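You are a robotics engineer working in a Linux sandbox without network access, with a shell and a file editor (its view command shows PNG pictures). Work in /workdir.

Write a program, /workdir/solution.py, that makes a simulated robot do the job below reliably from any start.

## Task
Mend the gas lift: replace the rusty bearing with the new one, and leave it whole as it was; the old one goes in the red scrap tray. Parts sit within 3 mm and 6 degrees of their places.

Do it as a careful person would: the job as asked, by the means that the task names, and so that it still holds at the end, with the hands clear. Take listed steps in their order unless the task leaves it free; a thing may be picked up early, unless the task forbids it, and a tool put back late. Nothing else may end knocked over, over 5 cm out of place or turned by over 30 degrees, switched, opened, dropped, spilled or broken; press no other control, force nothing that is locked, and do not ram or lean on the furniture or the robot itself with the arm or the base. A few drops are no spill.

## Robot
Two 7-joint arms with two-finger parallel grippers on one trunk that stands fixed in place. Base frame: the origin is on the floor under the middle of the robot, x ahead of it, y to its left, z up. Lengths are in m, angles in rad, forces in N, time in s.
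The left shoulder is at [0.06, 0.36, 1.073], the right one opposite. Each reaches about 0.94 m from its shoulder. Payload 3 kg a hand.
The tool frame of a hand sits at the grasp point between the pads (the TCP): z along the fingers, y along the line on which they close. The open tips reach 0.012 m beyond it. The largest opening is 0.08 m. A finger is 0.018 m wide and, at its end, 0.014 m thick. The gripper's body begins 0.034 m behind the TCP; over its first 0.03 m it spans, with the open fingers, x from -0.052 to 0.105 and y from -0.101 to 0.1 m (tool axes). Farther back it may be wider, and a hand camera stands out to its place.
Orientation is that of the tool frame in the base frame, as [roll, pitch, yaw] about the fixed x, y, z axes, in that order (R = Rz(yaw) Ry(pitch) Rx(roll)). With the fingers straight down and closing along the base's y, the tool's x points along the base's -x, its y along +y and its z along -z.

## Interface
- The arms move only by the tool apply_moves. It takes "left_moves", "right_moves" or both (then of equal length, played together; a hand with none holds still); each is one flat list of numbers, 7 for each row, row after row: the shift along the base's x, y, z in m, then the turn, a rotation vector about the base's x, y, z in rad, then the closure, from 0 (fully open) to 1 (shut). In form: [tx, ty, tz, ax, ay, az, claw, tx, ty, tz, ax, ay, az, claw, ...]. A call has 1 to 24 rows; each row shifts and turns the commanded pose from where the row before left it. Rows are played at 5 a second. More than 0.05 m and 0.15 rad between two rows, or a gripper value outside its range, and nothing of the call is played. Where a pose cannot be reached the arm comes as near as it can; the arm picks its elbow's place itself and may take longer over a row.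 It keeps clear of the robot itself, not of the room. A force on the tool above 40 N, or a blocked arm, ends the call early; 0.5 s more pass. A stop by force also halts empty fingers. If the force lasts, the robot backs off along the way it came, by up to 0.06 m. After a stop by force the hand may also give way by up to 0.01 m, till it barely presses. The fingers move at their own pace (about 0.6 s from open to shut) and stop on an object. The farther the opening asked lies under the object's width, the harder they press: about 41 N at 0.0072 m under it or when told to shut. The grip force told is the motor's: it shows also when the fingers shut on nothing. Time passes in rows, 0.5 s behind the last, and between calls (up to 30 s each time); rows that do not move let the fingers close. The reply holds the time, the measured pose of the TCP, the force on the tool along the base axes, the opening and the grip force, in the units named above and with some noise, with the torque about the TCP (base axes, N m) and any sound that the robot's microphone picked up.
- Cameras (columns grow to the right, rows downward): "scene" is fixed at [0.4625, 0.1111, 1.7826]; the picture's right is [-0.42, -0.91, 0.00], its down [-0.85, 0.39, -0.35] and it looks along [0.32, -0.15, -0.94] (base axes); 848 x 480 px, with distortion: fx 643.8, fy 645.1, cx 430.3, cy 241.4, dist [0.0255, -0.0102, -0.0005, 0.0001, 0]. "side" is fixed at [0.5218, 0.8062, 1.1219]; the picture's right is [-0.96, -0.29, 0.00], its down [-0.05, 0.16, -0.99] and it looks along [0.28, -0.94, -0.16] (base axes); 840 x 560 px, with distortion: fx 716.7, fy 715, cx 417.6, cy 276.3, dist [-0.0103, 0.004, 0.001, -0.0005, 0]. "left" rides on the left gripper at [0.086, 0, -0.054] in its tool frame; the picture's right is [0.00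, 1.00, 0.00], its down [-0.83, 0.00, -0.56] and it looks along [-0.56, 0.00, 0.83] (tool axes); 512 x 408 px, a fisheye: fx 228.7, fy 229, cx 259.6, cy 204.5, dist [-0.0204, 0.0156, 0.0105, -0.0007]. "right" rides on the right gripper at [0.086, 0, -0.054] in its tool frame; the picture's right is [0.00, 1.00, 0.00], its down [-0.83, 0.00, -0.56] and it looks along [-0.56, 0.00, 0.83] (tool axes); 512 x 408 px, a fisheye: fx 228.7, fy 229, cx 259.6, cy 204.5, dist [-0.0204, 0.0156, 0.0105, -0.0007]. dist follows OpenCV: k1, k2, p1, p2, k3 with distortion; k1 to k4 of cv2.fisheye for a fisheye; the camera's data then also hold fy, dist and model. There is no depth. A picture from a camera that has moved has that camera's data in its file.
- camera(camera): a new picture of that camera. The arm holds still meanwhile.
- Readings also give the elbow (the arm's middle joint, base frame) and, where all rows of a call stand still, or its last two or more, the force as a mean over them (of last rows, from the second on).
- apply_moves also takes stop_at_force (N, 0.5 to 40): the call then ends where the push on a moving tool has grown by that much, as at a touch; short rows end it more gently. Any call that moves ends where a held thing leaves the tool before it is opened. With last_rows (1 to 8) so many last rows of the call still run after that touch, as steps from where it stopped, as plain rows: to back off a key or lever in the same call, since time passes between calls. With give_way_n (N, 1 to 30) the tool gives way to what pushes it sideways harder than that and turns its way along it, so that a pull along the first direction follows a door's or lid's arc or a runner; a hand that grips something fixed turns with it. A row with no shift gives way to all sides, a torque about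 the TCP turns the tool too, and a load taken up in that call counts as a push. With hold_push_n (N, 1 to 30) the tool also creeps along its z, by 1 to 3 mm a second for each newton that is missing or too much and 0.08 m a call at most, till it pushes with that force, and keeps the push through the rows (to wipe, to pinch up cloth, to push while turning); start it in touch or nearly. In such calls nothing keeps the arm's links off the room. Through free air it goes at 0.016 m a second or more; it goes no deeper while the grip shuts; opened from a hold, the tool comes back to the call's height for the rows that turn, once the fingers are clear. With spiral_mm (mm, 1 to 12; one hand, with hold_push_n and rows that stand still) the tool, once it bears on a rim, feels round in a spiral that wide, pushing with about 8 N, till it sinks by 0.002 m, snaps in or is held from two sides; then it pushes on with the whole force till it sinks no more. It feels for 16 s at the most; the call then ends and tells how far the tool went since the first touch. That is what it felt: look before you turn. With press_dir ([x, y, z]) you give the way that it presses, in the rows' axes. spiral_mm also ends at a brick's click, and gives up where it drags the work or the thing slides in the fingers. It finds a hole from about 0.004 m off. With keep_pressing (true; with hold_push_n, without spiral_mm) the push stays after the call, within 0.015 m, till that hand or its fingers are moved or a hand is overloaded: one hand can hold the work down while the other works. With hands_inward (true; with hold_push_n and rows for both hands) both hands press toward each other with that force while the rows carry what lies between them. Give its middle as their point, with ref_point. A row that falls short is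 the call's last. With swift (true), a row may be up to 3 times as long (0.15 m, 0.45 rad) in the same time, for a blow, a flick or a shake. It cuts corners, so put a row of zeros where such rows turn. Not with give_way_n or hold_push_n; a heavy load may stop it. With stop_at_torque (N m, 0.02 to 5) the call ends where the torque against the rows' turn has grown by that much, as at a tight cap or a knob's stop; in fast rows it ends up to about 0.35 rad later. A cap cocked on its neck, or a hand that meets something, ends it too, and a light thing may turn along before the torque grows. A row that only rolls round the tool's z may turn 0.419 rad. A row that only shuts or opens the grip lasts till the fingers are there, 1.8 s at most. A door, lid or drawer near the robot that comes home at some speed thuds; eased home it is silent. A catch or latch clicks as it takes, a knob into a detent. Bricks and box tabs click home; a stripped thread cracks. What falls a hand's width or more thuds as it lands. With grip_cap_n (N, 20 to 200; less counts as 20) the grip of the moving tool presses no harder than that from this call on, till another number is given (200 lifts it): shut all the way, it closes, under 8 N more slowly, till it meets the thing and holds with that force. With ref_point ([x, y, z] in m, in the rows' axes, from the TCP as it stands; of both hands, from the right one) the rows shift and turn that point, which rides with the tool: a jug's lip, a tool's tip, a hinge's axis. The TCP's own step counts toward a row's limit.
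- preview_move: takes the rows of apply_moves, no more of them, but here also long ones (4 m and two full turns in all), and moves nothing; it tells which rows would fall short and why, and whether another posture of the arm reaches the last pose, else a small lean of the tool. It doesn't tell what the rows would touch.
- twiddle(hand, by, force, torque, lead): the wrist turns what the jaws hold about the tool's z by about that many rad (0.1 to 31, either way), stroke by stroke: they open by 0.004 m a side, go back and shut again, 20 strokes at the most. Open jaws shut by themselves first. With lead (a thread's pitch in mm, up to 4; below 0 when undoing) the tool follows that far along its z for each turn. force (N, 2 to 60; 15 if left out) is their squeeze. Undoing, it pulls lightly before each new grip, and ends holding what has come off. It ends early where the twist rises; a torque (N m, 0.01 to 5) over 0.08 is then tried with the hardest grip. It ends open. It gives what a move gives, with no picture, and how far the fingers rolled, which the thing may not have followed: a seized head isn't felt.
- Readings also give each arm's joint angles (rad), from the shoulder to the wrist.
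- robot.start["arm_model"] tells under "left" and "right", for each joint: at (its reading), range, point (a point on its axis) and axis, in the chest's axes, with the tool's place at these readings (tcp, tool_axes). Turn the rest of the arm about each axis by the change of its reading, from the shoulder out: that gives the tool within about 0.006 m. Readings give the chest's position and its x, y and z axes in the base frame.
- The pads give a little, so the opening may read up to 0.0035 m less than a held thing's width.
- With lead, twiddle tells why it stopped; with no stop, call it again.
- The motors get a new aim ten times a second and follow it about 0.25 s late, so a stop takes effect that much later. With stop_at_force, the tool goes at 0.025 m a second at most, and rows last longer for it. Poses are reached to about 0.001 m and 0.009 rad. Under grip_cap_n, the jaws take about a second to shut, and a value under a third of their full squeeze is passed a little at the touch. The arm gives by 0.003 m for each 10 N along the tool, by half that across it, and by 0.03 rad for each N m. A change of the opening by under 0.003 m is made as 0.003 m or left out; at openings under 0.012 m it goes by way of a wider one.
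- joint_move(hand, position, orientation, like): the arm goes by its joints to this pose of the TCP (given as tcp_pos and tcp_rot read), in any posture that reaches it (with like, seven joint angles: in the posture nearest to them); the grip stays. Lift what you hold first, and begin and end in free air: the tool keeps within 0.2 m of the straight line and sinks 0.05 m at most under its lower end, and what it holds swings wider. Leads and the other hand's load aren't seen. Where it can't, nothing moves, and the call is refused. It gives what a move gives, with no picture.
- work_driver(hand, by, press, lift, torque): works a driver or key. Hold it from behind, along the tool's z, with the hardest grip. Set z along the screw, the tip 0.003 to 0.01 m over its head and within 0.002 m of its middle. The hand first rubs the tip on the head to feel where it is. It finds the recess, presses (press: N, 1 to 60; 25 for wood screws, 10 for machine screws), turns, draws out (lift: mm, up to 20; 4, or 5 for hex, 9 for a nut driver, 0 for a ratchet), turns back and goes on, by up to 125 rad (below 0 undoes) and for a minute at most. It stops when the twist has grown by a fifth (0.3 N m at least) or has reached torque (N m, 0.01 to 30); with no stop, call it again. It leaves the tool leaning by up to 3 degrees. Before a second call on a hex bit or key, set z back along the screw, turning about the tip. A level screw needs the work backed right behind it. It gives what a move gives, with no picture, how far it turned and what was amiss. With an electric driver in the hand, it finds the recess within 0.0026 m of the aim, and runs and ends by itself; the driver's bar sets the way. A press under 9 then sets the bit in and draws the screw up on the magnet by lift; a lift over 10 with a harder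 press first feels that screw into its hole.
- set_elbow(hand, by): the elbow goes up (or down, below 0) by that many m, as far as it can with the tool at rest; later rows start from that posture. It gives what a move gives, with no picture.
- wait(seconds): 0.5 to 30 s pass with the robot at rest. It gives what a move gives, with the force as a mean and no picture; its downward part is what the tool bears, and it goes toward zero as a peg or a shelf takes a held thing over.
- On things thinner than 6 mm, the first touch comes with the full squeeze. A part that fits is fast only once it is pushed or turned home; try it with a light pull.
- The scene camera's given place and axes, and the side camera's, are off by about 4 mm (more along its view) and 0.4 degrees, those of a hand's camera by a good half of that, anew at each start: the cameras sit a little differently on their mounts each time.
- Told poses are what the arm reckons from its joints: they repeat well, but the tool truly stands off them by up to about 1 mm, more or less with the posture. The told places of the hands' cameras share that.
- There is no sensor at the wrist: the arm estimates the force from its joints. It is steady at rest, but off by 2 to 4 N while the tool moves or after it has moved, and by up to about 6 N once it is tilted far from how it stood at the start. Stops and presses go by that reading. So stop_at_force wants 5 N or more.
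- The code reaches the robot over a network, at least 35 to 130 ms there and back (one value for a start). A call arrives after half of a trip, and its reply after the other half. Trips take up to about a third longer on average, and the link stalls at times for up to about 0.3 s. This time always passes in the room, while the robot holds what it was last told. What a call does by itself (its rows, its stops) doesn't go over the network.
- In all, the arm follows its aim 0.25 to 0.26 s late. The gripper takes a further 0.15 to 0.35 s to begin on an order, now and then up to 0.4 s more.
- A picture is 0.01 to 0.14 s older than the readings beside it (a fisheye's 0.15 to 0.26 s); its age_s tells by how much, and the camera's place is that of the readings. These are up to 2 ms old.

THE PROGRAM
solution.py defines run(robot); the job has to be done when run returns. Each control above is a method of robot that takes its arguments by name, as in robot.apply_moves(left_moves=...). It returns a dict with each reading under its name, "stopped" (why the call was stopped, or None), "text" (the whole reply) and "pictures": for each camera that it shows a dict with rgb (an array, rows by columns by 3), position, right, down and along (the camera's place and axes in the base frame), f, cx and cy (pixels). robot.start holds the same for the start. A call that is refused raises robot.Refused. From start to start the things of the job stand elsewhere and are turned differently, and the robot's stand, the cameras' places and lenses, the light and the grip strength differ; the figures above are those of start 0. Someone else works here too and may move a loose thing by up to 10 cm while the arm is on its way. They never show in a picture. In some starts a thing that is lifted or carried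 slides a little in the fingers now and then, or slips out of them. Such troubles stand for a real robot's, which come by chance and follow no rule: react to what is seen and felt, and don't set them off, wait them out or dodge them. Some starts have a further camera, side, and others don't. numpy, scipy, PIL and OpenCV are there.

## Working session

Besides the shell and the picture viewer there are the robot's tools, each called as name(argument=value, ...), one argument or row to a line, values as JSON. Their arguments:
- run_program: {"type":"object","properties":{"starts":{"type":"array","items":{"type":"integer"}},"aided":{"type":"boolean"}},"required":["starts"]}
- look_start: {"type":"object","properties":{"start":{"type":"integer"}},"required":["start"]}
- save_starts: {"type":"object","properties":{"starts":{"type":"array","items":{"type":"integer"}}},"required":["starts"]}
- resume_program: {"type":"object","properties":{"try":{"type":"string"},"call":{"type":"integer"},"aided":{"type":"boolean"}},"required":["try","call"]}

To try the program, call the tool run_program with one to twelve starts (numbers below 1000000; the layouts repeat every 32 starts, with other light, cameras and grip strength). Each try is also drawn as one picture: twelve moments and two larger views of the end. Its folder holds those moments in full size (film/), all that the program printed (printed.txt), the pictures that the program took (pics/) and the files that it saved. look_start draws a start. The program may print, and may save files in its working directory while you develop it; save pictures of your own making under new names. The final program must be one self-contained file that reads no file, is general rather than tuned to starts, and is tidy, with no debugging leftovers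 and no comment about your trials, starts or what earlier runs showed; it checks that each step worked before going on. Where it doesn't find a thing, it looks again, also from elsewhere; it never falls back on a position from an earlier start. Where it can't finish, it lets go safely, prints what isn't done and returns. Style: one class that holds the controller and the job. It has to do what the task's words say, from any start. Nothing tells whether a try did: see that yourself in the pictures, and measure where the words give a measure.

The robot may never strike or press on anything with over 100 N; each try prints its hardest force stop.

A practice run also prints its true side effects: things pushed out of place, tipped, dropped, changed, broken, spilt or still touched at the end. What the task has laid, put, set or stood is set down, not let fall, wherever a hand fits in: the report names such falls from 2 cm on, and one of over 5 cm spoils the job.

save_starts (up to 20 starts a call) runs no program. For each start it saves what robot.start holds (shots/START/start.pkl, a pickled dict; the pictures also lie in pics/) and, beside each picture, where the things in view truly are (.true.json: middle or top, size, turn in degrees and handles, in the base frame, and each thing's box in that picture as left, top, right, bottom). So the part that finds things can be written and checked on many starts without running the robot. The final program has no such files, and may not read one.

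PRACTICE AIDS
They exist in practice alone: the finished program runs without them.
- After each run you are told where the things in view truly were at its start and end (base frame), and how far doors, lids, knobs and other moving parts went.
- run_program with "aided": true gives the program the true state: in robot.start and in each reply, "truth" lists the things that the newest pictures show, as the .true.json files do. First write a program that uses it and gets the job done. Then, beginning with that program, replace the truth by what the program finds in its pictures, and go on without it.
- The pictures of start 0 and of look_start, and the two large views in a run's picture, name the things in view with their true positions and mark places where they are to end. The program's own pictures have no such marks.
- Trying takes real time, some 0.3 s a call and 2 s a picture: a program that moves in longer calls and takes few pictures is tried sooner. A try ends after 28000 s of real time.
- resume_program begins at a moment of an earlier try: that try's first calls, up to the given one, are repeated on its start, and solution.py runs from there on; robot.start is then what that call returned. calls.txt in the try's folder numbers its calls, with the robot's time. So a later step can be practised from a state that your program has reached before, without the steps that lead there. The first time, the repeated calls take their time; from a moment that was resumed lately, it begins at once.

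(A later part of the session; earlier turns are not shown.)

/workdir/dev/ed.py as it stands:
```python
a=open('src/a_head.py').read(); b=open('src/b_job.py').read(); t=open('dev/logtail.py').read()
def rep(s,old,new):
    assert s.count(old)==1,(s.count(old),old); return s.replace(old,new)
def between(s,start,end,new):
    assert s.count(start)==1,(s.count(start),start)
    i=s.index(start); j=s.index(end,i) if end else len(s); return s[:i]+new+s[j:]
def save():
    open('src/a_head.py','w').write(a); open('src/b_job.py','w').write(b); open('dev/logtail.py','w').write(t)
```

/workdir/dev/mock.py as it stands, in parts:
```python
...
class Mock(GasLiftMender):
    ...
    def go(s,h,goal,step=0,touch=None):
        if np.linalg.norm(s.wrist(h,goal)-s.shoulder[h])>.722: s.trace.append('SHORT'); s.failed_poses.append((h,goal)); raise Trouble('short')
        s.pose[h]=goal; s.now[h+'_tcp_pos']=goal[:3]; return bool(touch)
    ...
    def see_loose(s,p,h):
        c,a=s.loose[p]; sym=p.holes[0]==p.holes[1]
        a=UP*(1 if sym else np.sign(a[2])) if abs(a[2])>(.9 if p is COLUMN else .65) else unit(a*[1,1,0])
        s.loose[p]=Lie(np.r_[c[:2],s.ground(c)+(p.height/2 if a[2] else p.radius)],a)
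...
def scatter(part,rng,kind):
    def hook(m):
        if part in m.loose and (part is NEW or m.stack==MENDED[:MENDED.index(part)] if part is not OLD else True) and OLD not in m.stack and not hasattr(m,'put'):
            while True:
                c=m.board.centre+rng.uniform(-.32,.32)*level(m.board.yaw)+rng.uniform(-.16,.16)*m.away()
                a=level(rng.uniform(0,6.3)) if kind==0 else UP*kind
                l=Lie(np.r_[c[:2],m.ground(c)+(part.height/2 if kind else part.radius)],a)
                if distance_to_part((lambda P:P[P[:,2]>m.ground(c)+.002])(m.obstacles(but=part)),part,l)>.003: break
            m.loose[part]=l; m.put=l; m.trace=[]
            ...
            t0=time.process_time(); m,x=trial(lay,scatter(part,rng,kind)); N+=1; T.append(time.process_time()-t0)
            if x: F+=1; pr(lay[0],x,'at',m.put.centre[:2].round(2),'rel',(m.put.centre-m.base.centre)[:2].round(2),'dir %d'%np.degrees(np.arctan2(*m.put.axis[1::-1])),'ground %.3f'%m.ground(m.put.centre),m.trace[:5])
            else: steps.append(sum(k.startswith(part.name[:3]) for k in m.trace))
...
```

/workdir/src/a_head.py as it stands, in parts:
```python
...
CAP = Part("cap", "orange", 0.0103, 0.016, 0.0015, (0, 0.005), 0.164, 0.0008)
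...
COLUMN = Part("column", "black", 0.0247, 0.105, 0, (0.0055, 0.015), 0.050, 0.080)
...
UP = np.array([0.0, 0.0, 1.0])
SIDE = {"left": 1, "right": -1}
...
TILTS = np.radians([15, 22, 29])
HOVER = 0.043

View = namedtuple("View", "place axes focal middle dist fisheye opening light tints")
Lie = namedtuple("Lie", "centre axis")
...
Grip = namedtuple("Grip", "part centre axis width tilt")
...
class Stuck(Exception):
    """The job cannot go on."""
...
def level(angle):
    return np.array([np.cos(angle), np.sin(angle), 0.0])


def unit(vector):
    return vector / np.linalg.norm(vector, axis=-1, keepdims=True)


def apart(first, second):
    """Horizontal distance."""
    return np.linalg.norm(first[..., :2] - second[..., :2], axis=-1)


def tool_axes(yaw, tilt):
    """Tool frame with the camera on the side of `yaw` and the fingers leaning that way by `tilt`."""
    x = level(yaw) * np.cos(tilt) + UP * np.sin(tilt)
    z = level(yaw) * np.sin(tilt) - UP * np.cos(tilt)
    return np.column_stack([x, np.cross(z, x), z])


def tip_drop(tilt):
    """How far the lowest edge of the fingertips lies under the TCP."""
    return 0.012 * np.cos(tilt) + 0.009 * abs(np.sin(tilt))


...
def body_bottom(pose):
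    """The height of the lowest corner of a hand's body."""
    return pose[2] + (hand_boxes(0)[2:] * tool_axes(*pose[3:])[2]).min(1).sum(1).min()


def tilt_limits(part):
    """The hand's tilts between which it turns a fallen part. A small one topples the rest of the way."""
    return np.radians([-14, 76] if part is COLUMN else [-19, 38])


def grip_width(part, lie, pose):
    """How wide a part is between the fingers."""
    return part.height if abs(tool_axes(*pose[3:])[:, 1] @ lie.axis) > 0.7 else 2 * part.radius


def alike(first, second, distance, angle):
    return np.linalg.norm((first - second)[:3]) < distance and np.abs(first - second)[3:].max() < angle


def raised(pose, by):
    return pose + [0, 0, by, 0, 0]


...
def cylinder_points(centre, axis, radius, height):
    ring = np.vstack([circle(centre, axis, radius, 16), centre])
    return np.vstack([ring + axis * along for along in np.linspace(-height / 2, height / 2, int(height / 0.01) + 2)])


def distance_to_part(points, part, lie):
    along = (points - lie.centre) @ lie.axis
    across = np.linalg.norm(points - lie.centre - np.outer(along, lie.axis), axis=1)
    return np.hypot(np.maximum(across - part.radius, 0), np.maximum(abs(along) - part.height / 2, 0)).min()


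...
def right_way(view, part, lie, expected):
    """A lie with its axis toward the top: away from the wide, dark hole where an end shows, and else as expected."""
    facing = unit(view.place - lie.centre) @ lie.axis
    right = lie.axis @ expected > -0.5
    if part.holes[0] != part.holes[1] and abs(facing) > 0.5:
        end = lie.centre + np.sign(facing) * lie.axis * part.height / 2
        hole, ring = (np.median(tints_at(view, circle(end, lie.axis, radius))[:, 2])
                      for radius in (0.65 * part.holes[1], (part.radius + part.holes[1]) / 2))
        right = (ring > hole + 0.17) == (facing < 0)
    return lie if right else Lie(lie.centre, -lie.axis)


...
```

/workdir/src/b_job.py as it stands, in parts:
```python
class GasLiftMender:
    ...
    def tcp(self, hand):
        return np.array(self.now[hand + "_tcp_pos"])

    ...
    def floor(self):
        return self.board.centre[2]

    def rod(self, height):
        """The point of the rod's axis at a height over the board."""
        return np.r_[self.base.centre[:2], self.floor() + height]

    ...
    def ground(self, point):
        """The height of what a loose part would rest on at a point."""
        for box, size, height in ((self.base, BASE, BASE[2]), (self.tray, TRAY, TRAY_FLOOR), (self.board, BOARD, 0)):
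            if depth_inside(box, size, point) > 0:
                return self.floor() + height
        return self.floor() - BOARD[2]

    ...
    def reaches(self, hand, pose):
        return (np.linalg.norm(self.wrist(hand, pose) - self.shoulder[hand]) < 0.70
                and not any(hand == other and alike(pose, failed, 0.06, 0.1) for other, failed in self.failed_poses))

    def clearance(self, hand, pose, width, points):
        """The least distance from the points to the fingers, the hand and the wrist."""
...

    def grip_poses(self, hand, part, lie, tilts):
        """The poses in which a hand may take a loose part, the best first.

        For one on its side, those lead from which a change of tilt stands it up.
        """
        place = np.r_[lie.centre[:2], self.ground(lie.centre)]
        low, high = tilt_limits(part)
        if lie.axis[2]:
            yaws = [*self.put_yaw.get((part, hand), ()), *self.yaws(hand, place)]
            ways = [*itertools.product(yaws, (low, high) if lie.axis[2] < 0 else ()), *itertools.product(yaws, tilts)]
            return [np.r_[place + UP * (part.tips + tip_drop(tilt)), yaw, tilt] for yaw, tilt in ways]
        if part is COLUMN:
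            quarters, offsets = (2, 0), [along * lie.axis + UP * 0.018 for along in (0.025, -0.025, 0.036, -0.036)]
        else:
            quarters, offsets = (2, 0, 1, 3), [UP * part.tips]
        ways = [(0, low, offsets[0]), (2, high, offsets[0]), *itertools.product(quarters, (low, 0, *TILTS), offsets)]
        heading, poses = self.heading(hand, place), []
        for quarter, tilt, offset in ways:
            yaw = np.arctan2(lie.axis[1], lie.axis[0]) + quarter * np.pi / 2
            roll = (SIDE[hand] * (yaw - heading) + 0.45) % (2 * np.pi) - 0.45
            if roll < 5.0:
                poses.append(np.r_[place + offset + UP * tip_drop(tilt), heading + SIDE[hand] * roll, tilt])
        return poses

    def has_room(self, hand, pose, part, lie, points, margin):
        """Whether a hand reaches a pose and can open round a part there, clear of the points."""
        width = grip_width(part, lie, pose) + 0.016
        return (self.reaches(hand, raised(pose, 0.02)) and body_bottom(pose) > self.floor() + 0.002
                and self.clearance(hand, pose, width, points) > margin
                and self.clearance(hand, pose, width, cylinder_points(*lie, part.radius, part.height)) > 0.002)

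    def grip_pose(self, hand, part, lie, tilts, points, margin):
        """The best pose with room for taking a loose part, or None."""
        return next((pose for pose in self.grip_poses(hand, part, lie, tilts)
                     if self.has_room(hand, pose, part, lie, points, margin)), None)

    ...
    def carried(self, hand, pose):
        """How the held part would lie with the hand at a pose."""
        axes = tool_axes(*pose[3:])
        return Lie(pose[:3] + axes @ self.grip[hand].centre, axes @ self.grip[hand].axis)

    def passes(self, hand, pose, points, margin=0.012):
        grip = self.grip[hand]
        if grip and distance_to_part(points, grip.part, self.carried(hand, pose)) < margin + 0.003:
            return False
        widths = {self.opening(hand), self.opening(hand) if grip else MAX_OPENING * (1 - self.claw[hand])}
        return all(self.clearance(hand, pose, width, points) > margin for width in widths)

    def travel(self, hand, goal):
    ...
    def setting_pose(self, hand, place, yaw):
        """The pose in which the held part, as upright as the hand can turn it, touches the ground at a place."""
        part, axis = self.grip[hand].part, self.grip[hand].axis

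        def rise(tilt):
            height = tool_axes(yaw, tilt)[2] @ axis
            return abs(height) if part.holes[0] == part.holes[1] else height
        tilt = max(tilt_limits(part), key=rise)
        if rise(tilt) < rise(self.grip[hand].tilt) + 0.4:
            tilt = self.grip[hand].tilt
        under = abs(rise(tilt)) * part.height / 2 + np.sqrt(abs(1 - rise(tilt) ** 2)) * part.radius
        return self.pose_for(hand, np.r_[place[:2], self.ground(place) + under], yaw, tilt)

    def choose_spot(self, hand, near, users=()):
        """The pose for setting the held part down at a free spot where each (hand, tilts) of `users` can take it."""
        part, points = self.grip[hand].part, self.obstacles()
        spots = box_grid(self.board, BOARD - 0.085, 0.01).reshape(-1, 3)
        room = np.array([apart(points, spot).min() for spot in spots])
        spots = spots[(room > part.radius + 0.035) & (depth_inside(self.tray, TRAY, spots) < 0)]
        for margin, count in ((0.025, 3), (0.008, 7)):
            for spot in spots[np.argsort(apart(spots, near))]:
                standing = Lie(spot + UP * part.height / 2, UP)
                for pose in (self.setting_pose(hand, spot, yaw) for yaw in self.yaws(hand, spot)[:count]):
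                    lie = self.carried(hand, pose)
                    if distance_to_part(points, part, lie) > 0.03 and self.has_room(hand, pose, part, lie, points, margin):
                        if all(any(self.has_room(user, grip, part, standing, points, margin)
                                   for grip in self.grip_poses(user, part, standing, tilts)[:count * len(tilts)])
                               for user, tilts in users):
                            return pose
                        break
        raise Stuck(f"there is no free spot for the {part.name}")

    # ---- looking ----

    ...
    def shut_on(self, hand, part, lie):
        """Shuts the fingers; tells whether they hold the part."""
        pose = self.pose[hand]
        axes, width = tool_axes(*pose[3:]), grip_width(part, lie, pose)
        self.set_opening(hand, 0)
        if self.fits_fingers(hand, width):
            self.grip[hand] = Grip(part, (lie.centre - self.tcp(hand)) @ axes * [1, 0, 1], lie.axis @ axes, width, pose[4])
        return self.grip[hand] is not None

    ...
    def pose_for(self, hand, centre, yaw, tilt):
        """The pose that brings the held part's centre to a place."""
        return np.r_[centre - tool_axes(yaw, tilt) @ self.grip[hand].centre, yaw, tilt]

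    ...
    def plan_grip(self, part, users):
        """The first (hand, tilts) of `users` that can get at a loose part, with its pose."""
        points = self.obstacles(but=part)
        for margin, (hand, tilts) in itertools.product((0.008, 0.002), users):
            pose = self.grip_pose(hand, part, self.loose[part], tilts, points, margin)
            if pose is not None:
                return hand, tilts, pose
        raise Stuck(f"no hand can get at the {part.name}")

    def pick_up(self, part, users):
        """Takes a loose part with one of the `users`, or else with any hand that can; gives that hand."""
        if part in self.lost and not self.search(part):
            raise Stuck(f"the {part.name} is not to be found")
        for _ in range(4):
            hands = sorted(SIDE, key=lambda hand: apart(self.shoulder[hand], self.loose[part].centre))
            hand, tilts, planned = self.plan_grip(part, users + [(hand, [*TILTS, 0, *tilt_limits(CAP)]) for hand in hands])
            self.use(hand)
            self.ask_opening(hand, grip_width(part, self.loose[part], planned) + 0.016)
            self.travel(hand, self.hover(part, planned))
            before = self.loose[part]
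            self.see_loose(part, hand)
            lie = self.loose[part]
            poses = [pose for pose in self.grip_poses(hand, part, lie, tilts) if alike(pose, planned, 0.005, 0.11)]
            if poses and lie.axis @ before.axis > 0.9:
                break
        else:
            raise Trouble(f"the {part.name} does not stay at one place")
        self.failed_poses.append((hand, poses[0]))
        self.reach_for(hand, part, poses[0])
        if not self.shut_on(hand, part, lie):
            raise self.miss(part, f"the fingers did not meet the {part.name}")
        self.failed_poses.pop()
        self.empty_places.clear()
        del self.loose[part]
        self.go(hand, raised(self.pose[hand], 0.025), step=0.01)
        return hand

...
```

```bash
cd /workdir; python3 - <<'EOF'
exec(open('dev/ed.py').read())
a=between(a,"def alike(","def raised(",'''def settled(part, lie, ground):
    """How a part comes to rest when it is let go at a slant."""
    rise = lie.axis[2]
    if abs(rise) < 0.7:
        return Lie(np.r_[lie.centre[:2], ground + part.radius], unit(lie.axis * [1, 1, 0]))
    return Lie(np.r_[lie.centre[:2], ground + part.height / 2], UP if rise > 0 or two_way(part) else -UP)


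def two_way(part):
    return part.holes[0] == part.holes[1]


def alike(first, second, distance, angle):
    return apart(first, second) < distance and np.abs(first - second)[3:].max() < angle


''')
a=rep(a,"if part.holes[0] != part.holes[1] and","if not two_way(part) and")
b=rep(b,"abs(height) if part.holes[0] == part.holes[1] else","abs(height) if two_way(part) else")
b=between(b,"    def grip_poses(","    def has_room(",'''    def grip_poses(self, hand, part, lie, tilts):
        """The poses in which a hand may take a loose part, the best first.

        For a fallen part, those from which a change of tilt rights it come before those at the `tilts`.
        """
        place = np.r_[lie.centre[:2], self.ground(lie.centre)]
        low, high = tilt_limits(part)
        if lie.axis[2]:
            yaws = [*self.put_yaw.get((part, hand), ()), *self.yaws(hand, place)]
            ways = [*itertools.product(yaws, (low, high) if lie.axis[2] < 0 else ()), *itertools.product(yaws, tilts)]
            return [np.r_[place + UP * (part.tips + tip_drop(tilt)), yaw, tilt] for yaw, tilt in ways]
        if part is COLUMN:
            quarters, offsets = (2, 0), [along * lie.axis + UP * 0.018 for along in (0.025, -0.025, 0.036, -0.036)]
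        else:
            quarters, offsets = (2, 0, 1, 3), [UP * part.tips]
        righting = [(0, low, offsets[0]), (2, high, offsets[0])]
        heading, poses = self.heading(hand, place), []
        for ways in (righting, list(itertools.product(quarters, tilts, offsets))):
            for askew, (quarter, tilt, offset) in itertools.product((0, 0.32, -0.32), ways):
                yaw = np.arctan2(lie.axis[1], lie.axis[0]) + quarter * np.pi / 2 + askew
                roll = (SIDE[hand] * (yaw - heading) + 0.45) % (2 * np.pi) - 0.45
                if roll < 5.0:
                    poses.append(np.r_[place + offset + UP * tip_drop(tilt), heading + SIDE[hand] * roll, tilt])
        return poses

''')
b=between(b,"        for margin, count in ((0.025, 3)","        raise Stuck(f\"there is no free spot",'''        for margin, count in ((0.025, 3), (0.008, 7)):
            for spot in spots[np.argsort(apart(spots, near))]:
                poses = (self.setting_pose(hand, spot, yaw) for yaw in self.yaws(hand, spot)[:count])
                pose = next((pose for pose in poses
                             if self.has_room(hand, pose, part, self.carried(hand, pose), points, margin)), None)
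                if pose is None:
                    continue
                lie = settled(part, self.carried(hand, pose), self.floor())
                if distance_to_part(points, part, lie) > 0.03 and all(
                        any(self.has_room(user, grip, part, lie, points, margin)
                            for grip in self.grip_poses(user, part, lie, tilts)[:count * len(tilts) or None])
                        for user, tilts in (users if lie.axis[2] > 0 else [(hand, ())])):
                    return pose
''')
b=rep(b,'''            self.grip[hand] = Grip(part, (lie.centre - self.tcp(hand)) @ axes * [1, 0, 1], lie.axis @ axes, width, pose[4])
''','''            axis = unit(lie.axis @ axes * ([0, 1, 0] if width == part.height else [1, 0, 1]))
            self.grip[hand] = Grip(part, (lie.centre - self.tcp(hand)) @ axes * [1, 0, 1], axis, width, pose[4])
''')
b=rep(b,"[*TILTS, 0, *tilt_limits(CAP)]","ALL_TILTS")
a=rep(a,"HOVER = 0.043\n","ALL_TILTS = np.radians([15, 22, 29, 0, -14, 34, 39])\nHOVER = 0.043\n")
b=rep(b,"            if poses and lie.axis @ before.axis > 0.9:","            if poses and lie.axis @ before.axis > 0.9 and abs(poses[0][2] - planned[2]) < 0.003:")
save()
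s=open('dev/mock.py').read()
s=s.replace("s.trace.append('SHORT')","s.trace.append('SHORT%s%s'%(h[0],goal.round(2)))").replace("m.trace[:5])","m.trace[:3])")
open('dev/mock.py','w').write(s)
EOF
cat > /tmp/mk.sh <<'EOF'
cd /workdir; (python3 dev/mock.py column 0 2 2>&1 | tail -${1:-22} | cut -c1-200 > /tmp/o1) & python3 dev/mock.py cap 0 2 2>&1 | tail -${1:-22} | cut -c1-200; wait; cat /tmp/o1
EOF
sh /tmp/mk.sh | sed 's/no hand can get at the//'
```

```text
2  cap at [0.81 0.12] rel [0.05 0.08] dir -163 ground 0.749 []
7  cap at [ 0.77 -0.15] rel [ 0.05 -0.25] dir -126 ground 0.753 []
10  cap at [0.81 0.26] rel [0.01 0.05] dir 48 ground 0.769 []
11  cap at [0.86 0.06] rel [ 0.12 -0.09] dir -22 ground 0.749 []
16  cap at [ 0.88 -0.02] rel [ 0.09 -0.19] dir 21 ground 0.749 []
21  cap at [ 0.92 -0.02] rel [ 0.1  -0.25] dir 131 ground 0.749 []
22  cap at [ 0.77 -0.19] rel [ 0.02 -0.32] dir -25 ground 0.753 []
23  cap at [0.89 0.1 ] rel [ 0.18 -0.1 ] dir -179 ground 0.740 []
25  cap at [ 0.82 -0.05] rel [ 0.06 -0.09] dir -103 ground 0.749 []
27  cap at [0.89 0.37] rel [0.12 0.26] dir 5 ground 0.740 []
28  cap at [0.89 0.24] rel [0.14 0.18] dir -14 ground 0.740 []
29  cap at [ 0.89 -0.13] rel [ 0.18 -0.2 ] dir -38 ground 0.740 []
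0  cap at [0.76 0.08] rel [-0.05 -0.  ] dir -23 ground 0.769 []
1  cap at [ 0.78 -0.2 ] rel [ 0.09 -0.34] dir 5 ground 0.740 []
11  cap at [0.85 0.12] rel [ 0.1  -0.02] dir 52 ground 0.749 []
18  cap at [0.88 0.08] rel [0.11 0.01] dir -80 ground 0.740 []
25  cap at [0.81 0.11] rel [0.04 0.07] dir 60 ground 0.749 []
26  cap at [0.88 0.06] rel [ 0.16 -0.12] dir -157 ground 0.749 []
cap 0 fail 18 of 64 grips [ 0  0 23 20  3] cpu max 2.7
10  column at [ 0.98 -0.06] rel [ 0.18 -0.27] dir 131 ground 0.749 []
11 there is no free spot for the column at [ 0.77 -0.19] rel [ 0.03 -0.33] dir -25 ground 0.749 ['col:l-43/29']
12 there is no free spot for the column at [ 0.77 -0.09] rel [ 0.07 -0.14] dir 0 ground 0.749 ['col:l17/14']
16  column at [0.89 0.34] rel [0.1  0.17] dir 96 ground 0.749 []
20  column at [ 0.75 -0.06] rel [-0.05 -0.11] dir -11 ground 0.749 []
24  column at [0.85 0.12] rel [0.14 0.04] dir 52 ground 0.749 []
25 there is no free spot for the column at [ 0.87 -0.06] rel [ 0.11 -0.1 ] dir 15 ground 0.749 ['col:r33/22']
29  column at [0.89 0.09] rel [0.18 0.02] dir -80 ground 0.740 []
2  column at [0.86 0.34] rel [0.1  0.31] dir -89 ground 0.749 []
3  column at [0.9  0.03] rel [ 0.13 -0.12] dir -157 ground 0.749 []
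9  column at [0.88 0.24] rel [0.12 0.1 ] dir 45 ground 0.749 []
10 there is no free spot for the column at [ 0.7  -0.13] rel [-0.1  -0.34] dir -46 ground 0.749 ['col:l-46/14']
11 there is no free spot for the column at [0.68 0.18] rel [-0.06  0.04] dir -103 ground 0.769 ['col:l256/14']
13  column at [ 0.94 -0.08] rel [ 0.12 -0.22] dir -70 ground 0.740 []
14  column at [0.86 0.09] rel [0.15 0.1 ] dir 23 ground 0.749 []
17  column at [0.92 0.05] rel [ 0.11 -0.07] dir 31 ground 0.749 []
20 there is no free spot for the column at [0.88 0.19] rel [0.09 0.15] dir 50 ground 0.749 ['col:l31/22']
23 there is no free spot for the column at [0.77 0.08] rel [ 0.06 -0.12] dir 44 ground 0.749 ['col:l44/14']
26  column at [0.84 0.15] rel [ 0.13 -0.04] dir 0 ground 0.749 []
29  column at [0.87 0.09] rel [0.16 0.02] dir 31 ground 0.749 []
31 there is no free spot for the column at [ 0.69 -0.22] rel [-0.08 -0.31] dir -41 ground 0.740 ['col:l-41/14']
column 0 fail 23 of 64 grips [ 0  0 32  9] cpu max 2.3
```

```bash
cd /workdir; python3 - <<'EOF'
exec(open('dev/ed.py').read())
a=between(a,"def settled(","def two_way(",'''def settled(part, axis):
    """The axis with which a part comes to rest when it is let go at a slant."""
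    if np.hypot(*axis[:2]) * part.height / 2 > abs(axis[2]) * part.radius:
        return unit(axis * [1, 1, 0])
    return UP if axis[2] > 0 or two_way(part) else -UP


def depth_under(part, axis):
    """How far a part's lowest point lies under its centre."""
    return abs(axis[2]) * part.height / 2 + np.hypot(*axis[:2]) * part.radius


''')
b=between(b,"        part, axis = self.grip[hand].part, self.grip[hand].axis\n","    def choose_spot(",'''        grip = self.grip[hand]
        axes = {tilt: tool_axes(yaw, tilt) @ grip.axis for tilt in (grip.tilt, *tilt_limits(grip.part))}
        tilt = max(axes, key=lambda tilt: settled(grip.part, axes[tilt])[2])
        return self.pose_for(hand, np.r_[place[:2], self.ground(place) + depth_under(grip.part, axes[tilt])], yaw, tilt)

''')
b=rep(b,'''                lie = settled(part, self.carried(hand, pose), self.floor())
''','''                axis = settled(part, self.carried(hand, pose).axis)
                lie = Lie(spot + UP * depth_under(part, axis), axis)
''')
save()
s=open('dev/mock.py').read()
s=s.replace("a=UP*(1 if sym else np.sign(a[2])) if abs(a[2])>(.9 if p is COLUMN else .65) else unit(a*[1,1,0])","a=settled(p,a)")
s=s.replace("                a=level(rng","                if len(sys.argv)>4: c=m.rod(0)+np.r_[rng.normal(0,.07,2),0]\n                if len(sys.argv)>4 and apart(c,m.base.centre)<.05: continue\n                a=level(rng")
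open('dev/mock.py','w').write(s)
EOF
sh /tmp/mk.sh | grep -v 'no hand'; (python3 dev/mock.py washer 1 2 near | sed 's/no hand can get at the//' | cut -c1-100 | tail -14 >/tmp/o2; python3 dev/mock.py cap -1 2 near | tail -1 >> /tmp/o2 ) & python3 dev/mock.py "rusty bearing" 1 2 near | tail -1;  python3 dev/mock.py "new bearing" 0 2 near | tail -1; wait; cat /tmp/o2
```

```text
cap 0 fail 18 of 64 grips [ 0  0 23 20  3] cpu max 2.7
11 there is no free spot for the column at [ 0.77 -0.19] rel [ 0.03 -0.33] dir -25 ground 0.749 ['col:l-43/29']
10 there is no free spot for the column at [ 0.7  -0.13] rel [-0.1  -0.34] dir -46 ground 0.749 ['col:l-46/14']
11 there is no free spot for the column at [0.68 0.18] rel [-0.06  0.04] dir -103 ground 0.769 ['col:l256/14']
column 0 fail 17 of 64 grips [ 0  0 32 14  1] cpu max 2.3
rusty bearing 1 fail 31 of 64 grips [ 0 21 12] cpu max 2.3
new bearing 0 fail 37 of 64 grips [ 0  0 17  9  1] cpu max 1.9
8  washer at [ 0.84 -0.01] rel [ 0.07 -0.06] dir 0 ground 0.749 []
9  washer at [0.71 0.11] rel [-0.05 -0.03] dir 0 ground 0.769 []
10  washer at [0.81 0.26] rel [-0.    0.05] dir 0 ground 0.769 []
14  washer at [0.75 0.04] rel [0.04 0.05] dir 0 ground 0.769 []
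17  washer at [0.89 0.  ] rel [ 0.08 -0.12] dir 0 ground 0.749 []
18  washer at [0.87 0.09] rel [0.1  0.02] dir 0 ground 0.740 []
20  washer at [0.9  0.04] rel [ 0.1 -0. ] dir 0 ground 0.749 []
21  washer at [0.87 0.3 ] rel [0.06 0.07] dir 0 ground 0.749 []
23  washer at [0.65 0.21] rel [-0.06  0.01] dir 0 ground 0.769 []
24  washer at [0.76 0.05] rel [ 0.06 -0.03] dir 0 ground 0.769 []
27  washer at [0.71 0.12] rel [-0.05  0.01] dir 0 ground 0.769 []
28  washer at [0.9  0.04] rel [ 0.15 -0.02] dir 0 ground 0.740 []
31  washer at [0.83 0.09] rel [ 0.06 -0.01] dir 0 ground 0.769 []
washer 1 fail 27 of 64 grips [ 0 29  8] cpu max 1.7
cap -1 fail 27 of 64 grips [ 0  0  0 34  3] cpu max 2.8
```

```bash
cd /workdir; python3 - <<'EOF'
exec(open('dev/ed.py').read())
a=rep(a,"[15, 22, 29, 0, -14, 34, 39]","[15, 22, 29, 8, 0, -7, -14, 34, 39, -20, -28, 46, 54]")
b=rep(b,'''        axes = {tilt: tool_axes(yaw, tilt) @ grip.axis for tilt in (grip.tilt, *tilt_limits(grip.part))}
''','''        low, high = tilt_limits(grip.part)
        axes = {tilt: tool_axes(yaw, tilt) @ grip.axis for tilt in (np.clip(grip.tilt, low, high), low, high)}
''')
b=between(b,"        width = grip_width(part, lie, pose) + 0.016\n        return (self.reaches","    def grip_pose(",'''        if not self.reaches(hand, raised(pose, 0.02)) or body_bottom(pose) < self.floor() + 0.002:
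            return False
        width = grip_width(part, lie, pose) + 0.016
        lowest = min(pose[2] - tip_drop(pose[4]), body_bottom(pose))
        return (self.clearance(hand, pose, width, points[points[:, 2] > lowest - 0.0005]) > margin
                and self.clearance(hand, pose, width, cylinder_points(*lie, part.radius, part.height)) > 0.002)

''')
save()
EOF
cat > /tmp/mk2.sh <<'EOF'
cd /workdir; (python3 dev/mock.py washer 1 2 near | sed 's/no hand can get at the//' | cut -c1-100 | tail -$1 >/tmp/o2; python3 dev/mock.py cap -1 2 near | tail -1 >> /tmp/o2 ; python3 dev/mock.py column 0 2 | tail -1 >> /tmp/o2) & python3 dev/mock.py "rusty bearing" 1 2 near | sed 's/no hand can get at the//' | cut -c1-100| tail -$1;  python3 dev/mock.py cap 0 2 near | tail -1; python3 dev/mock.py cap 0 2 | tail -1; wait; cat /tmp/o2
EOF
sh /tmp/mk2.sh 14
```

```text
16  rusty bearing at [0.84 0.11] rel [ 0.05 -0.05] dir 0 ground 0.769 []
17  rusty bearing at [0.81 0.02] rel [ 0.01 -0.1 ] dir 0 ground 0.749 []
29  rusty bearing at [0.91 0.04] rel [ 0.2  -0.03] dir 0 ground 0.740 []
1  rusty bearing at [0.78 0.25] rel [0.08 0.11] dir 0 ground 0.749 []
3  rusty bearing at [0.89 0.16] rel [0.12 0.01] dir 0 ground 0.749 []
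13  rusty bearing at [0.9  0.15] rel [0.07 0.01] dir 0 ground 0.769 []
16  rusty bearing at [0.88 0.05] rel [ 0.08 -0.12] dir 0 ground 0.749 []
17  rusty bearing at [0.91 0.14] rel [0.1  0.02] dir 0 ground 0.749 []
19  rusty bearing at [0.79 0.07] rel [ 0.1 -0. ] dir 0 ground 0.749 []
27  rusty bearing at [0.84 0.09] rel [ 0.07 -0.01] dir 0 ground 0.769 []
28  rusty bearing at [0.9  0.04] rel [ 0.15 -0.02] dir 0 ground 0.740 []
30  rusty bearing at [0.78 0.24] rel [0.08 0.09] dir 0 ground 0.749 []
31  rusty bearing at [0.83 0.09] rel [ 0.06 -0.01] dir 0 ground 0.769 []
rusty bearing 1 fail 23 of 64 grips [ 0 20 21] cpu max 2.6
cap 0 fail 20 of 64 grips [ 0  0 15 29] cpu max 2.7
cap 0 fail 18 of 64 grips [ 0  0 23 22  1] cpu max 2.8
7  washer at [0.85 0.12] rel [0.12 0.01] dir 0 ground 0.749 []
8  washer at [ 0.84 -0.01] rel [ 0.07 -0.06] dir 0 ground 0.749 []
9  washer at [0.71 0.11] rel [-0.05 -0.03] dir 0 ground 0.769 []
10  washer at [0.81 0.26] rel [-0.    0.05] dir 0 ground 0.769 []
17  washer at [0.89 0.  ] rel [ 0.08 -0.12] dir 0 ground 0.749 []
18  washer at [0.87 0.09] rel [0.1  0.02] dir 0 ground 0.740 []
20  washer at [0.9  0.04] rel [ 0.1 -0. ] dir 0 ground 0.749 []
21  washer at [0.87 0.3 ] rel [0.06 0.07] dir 0 ground 0.749 []
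23  washer at [0.65 0.21] rel [-0.06  0.01] dir 0 ground 0.769 []
24  washer at [0.76 0.05] rel [ 0.06 -0.03] dir 0 ground 0.769 []
27  washer at [0.71 0.12] rel [-0.05  0.01] dir 0 ground 0.769 []
28  washer at [0.9  0.04] rel [ 0.15 -0.02] dir 0 ground 0.740 []
31  washer at [0.83 0.09] rel [ 0.06 -0.01] dir 0 ground 0.769 []
washer 1 fail 25 of 64 grips [ 0 27 12] cpu max 2.0
cap -1 fail 23 of 64 grips [ 0  0  0 36  5] cpu max 3.8
column 0 fail 15 of 64 grips [ 0  0 32 17] cpu max 2.3
```

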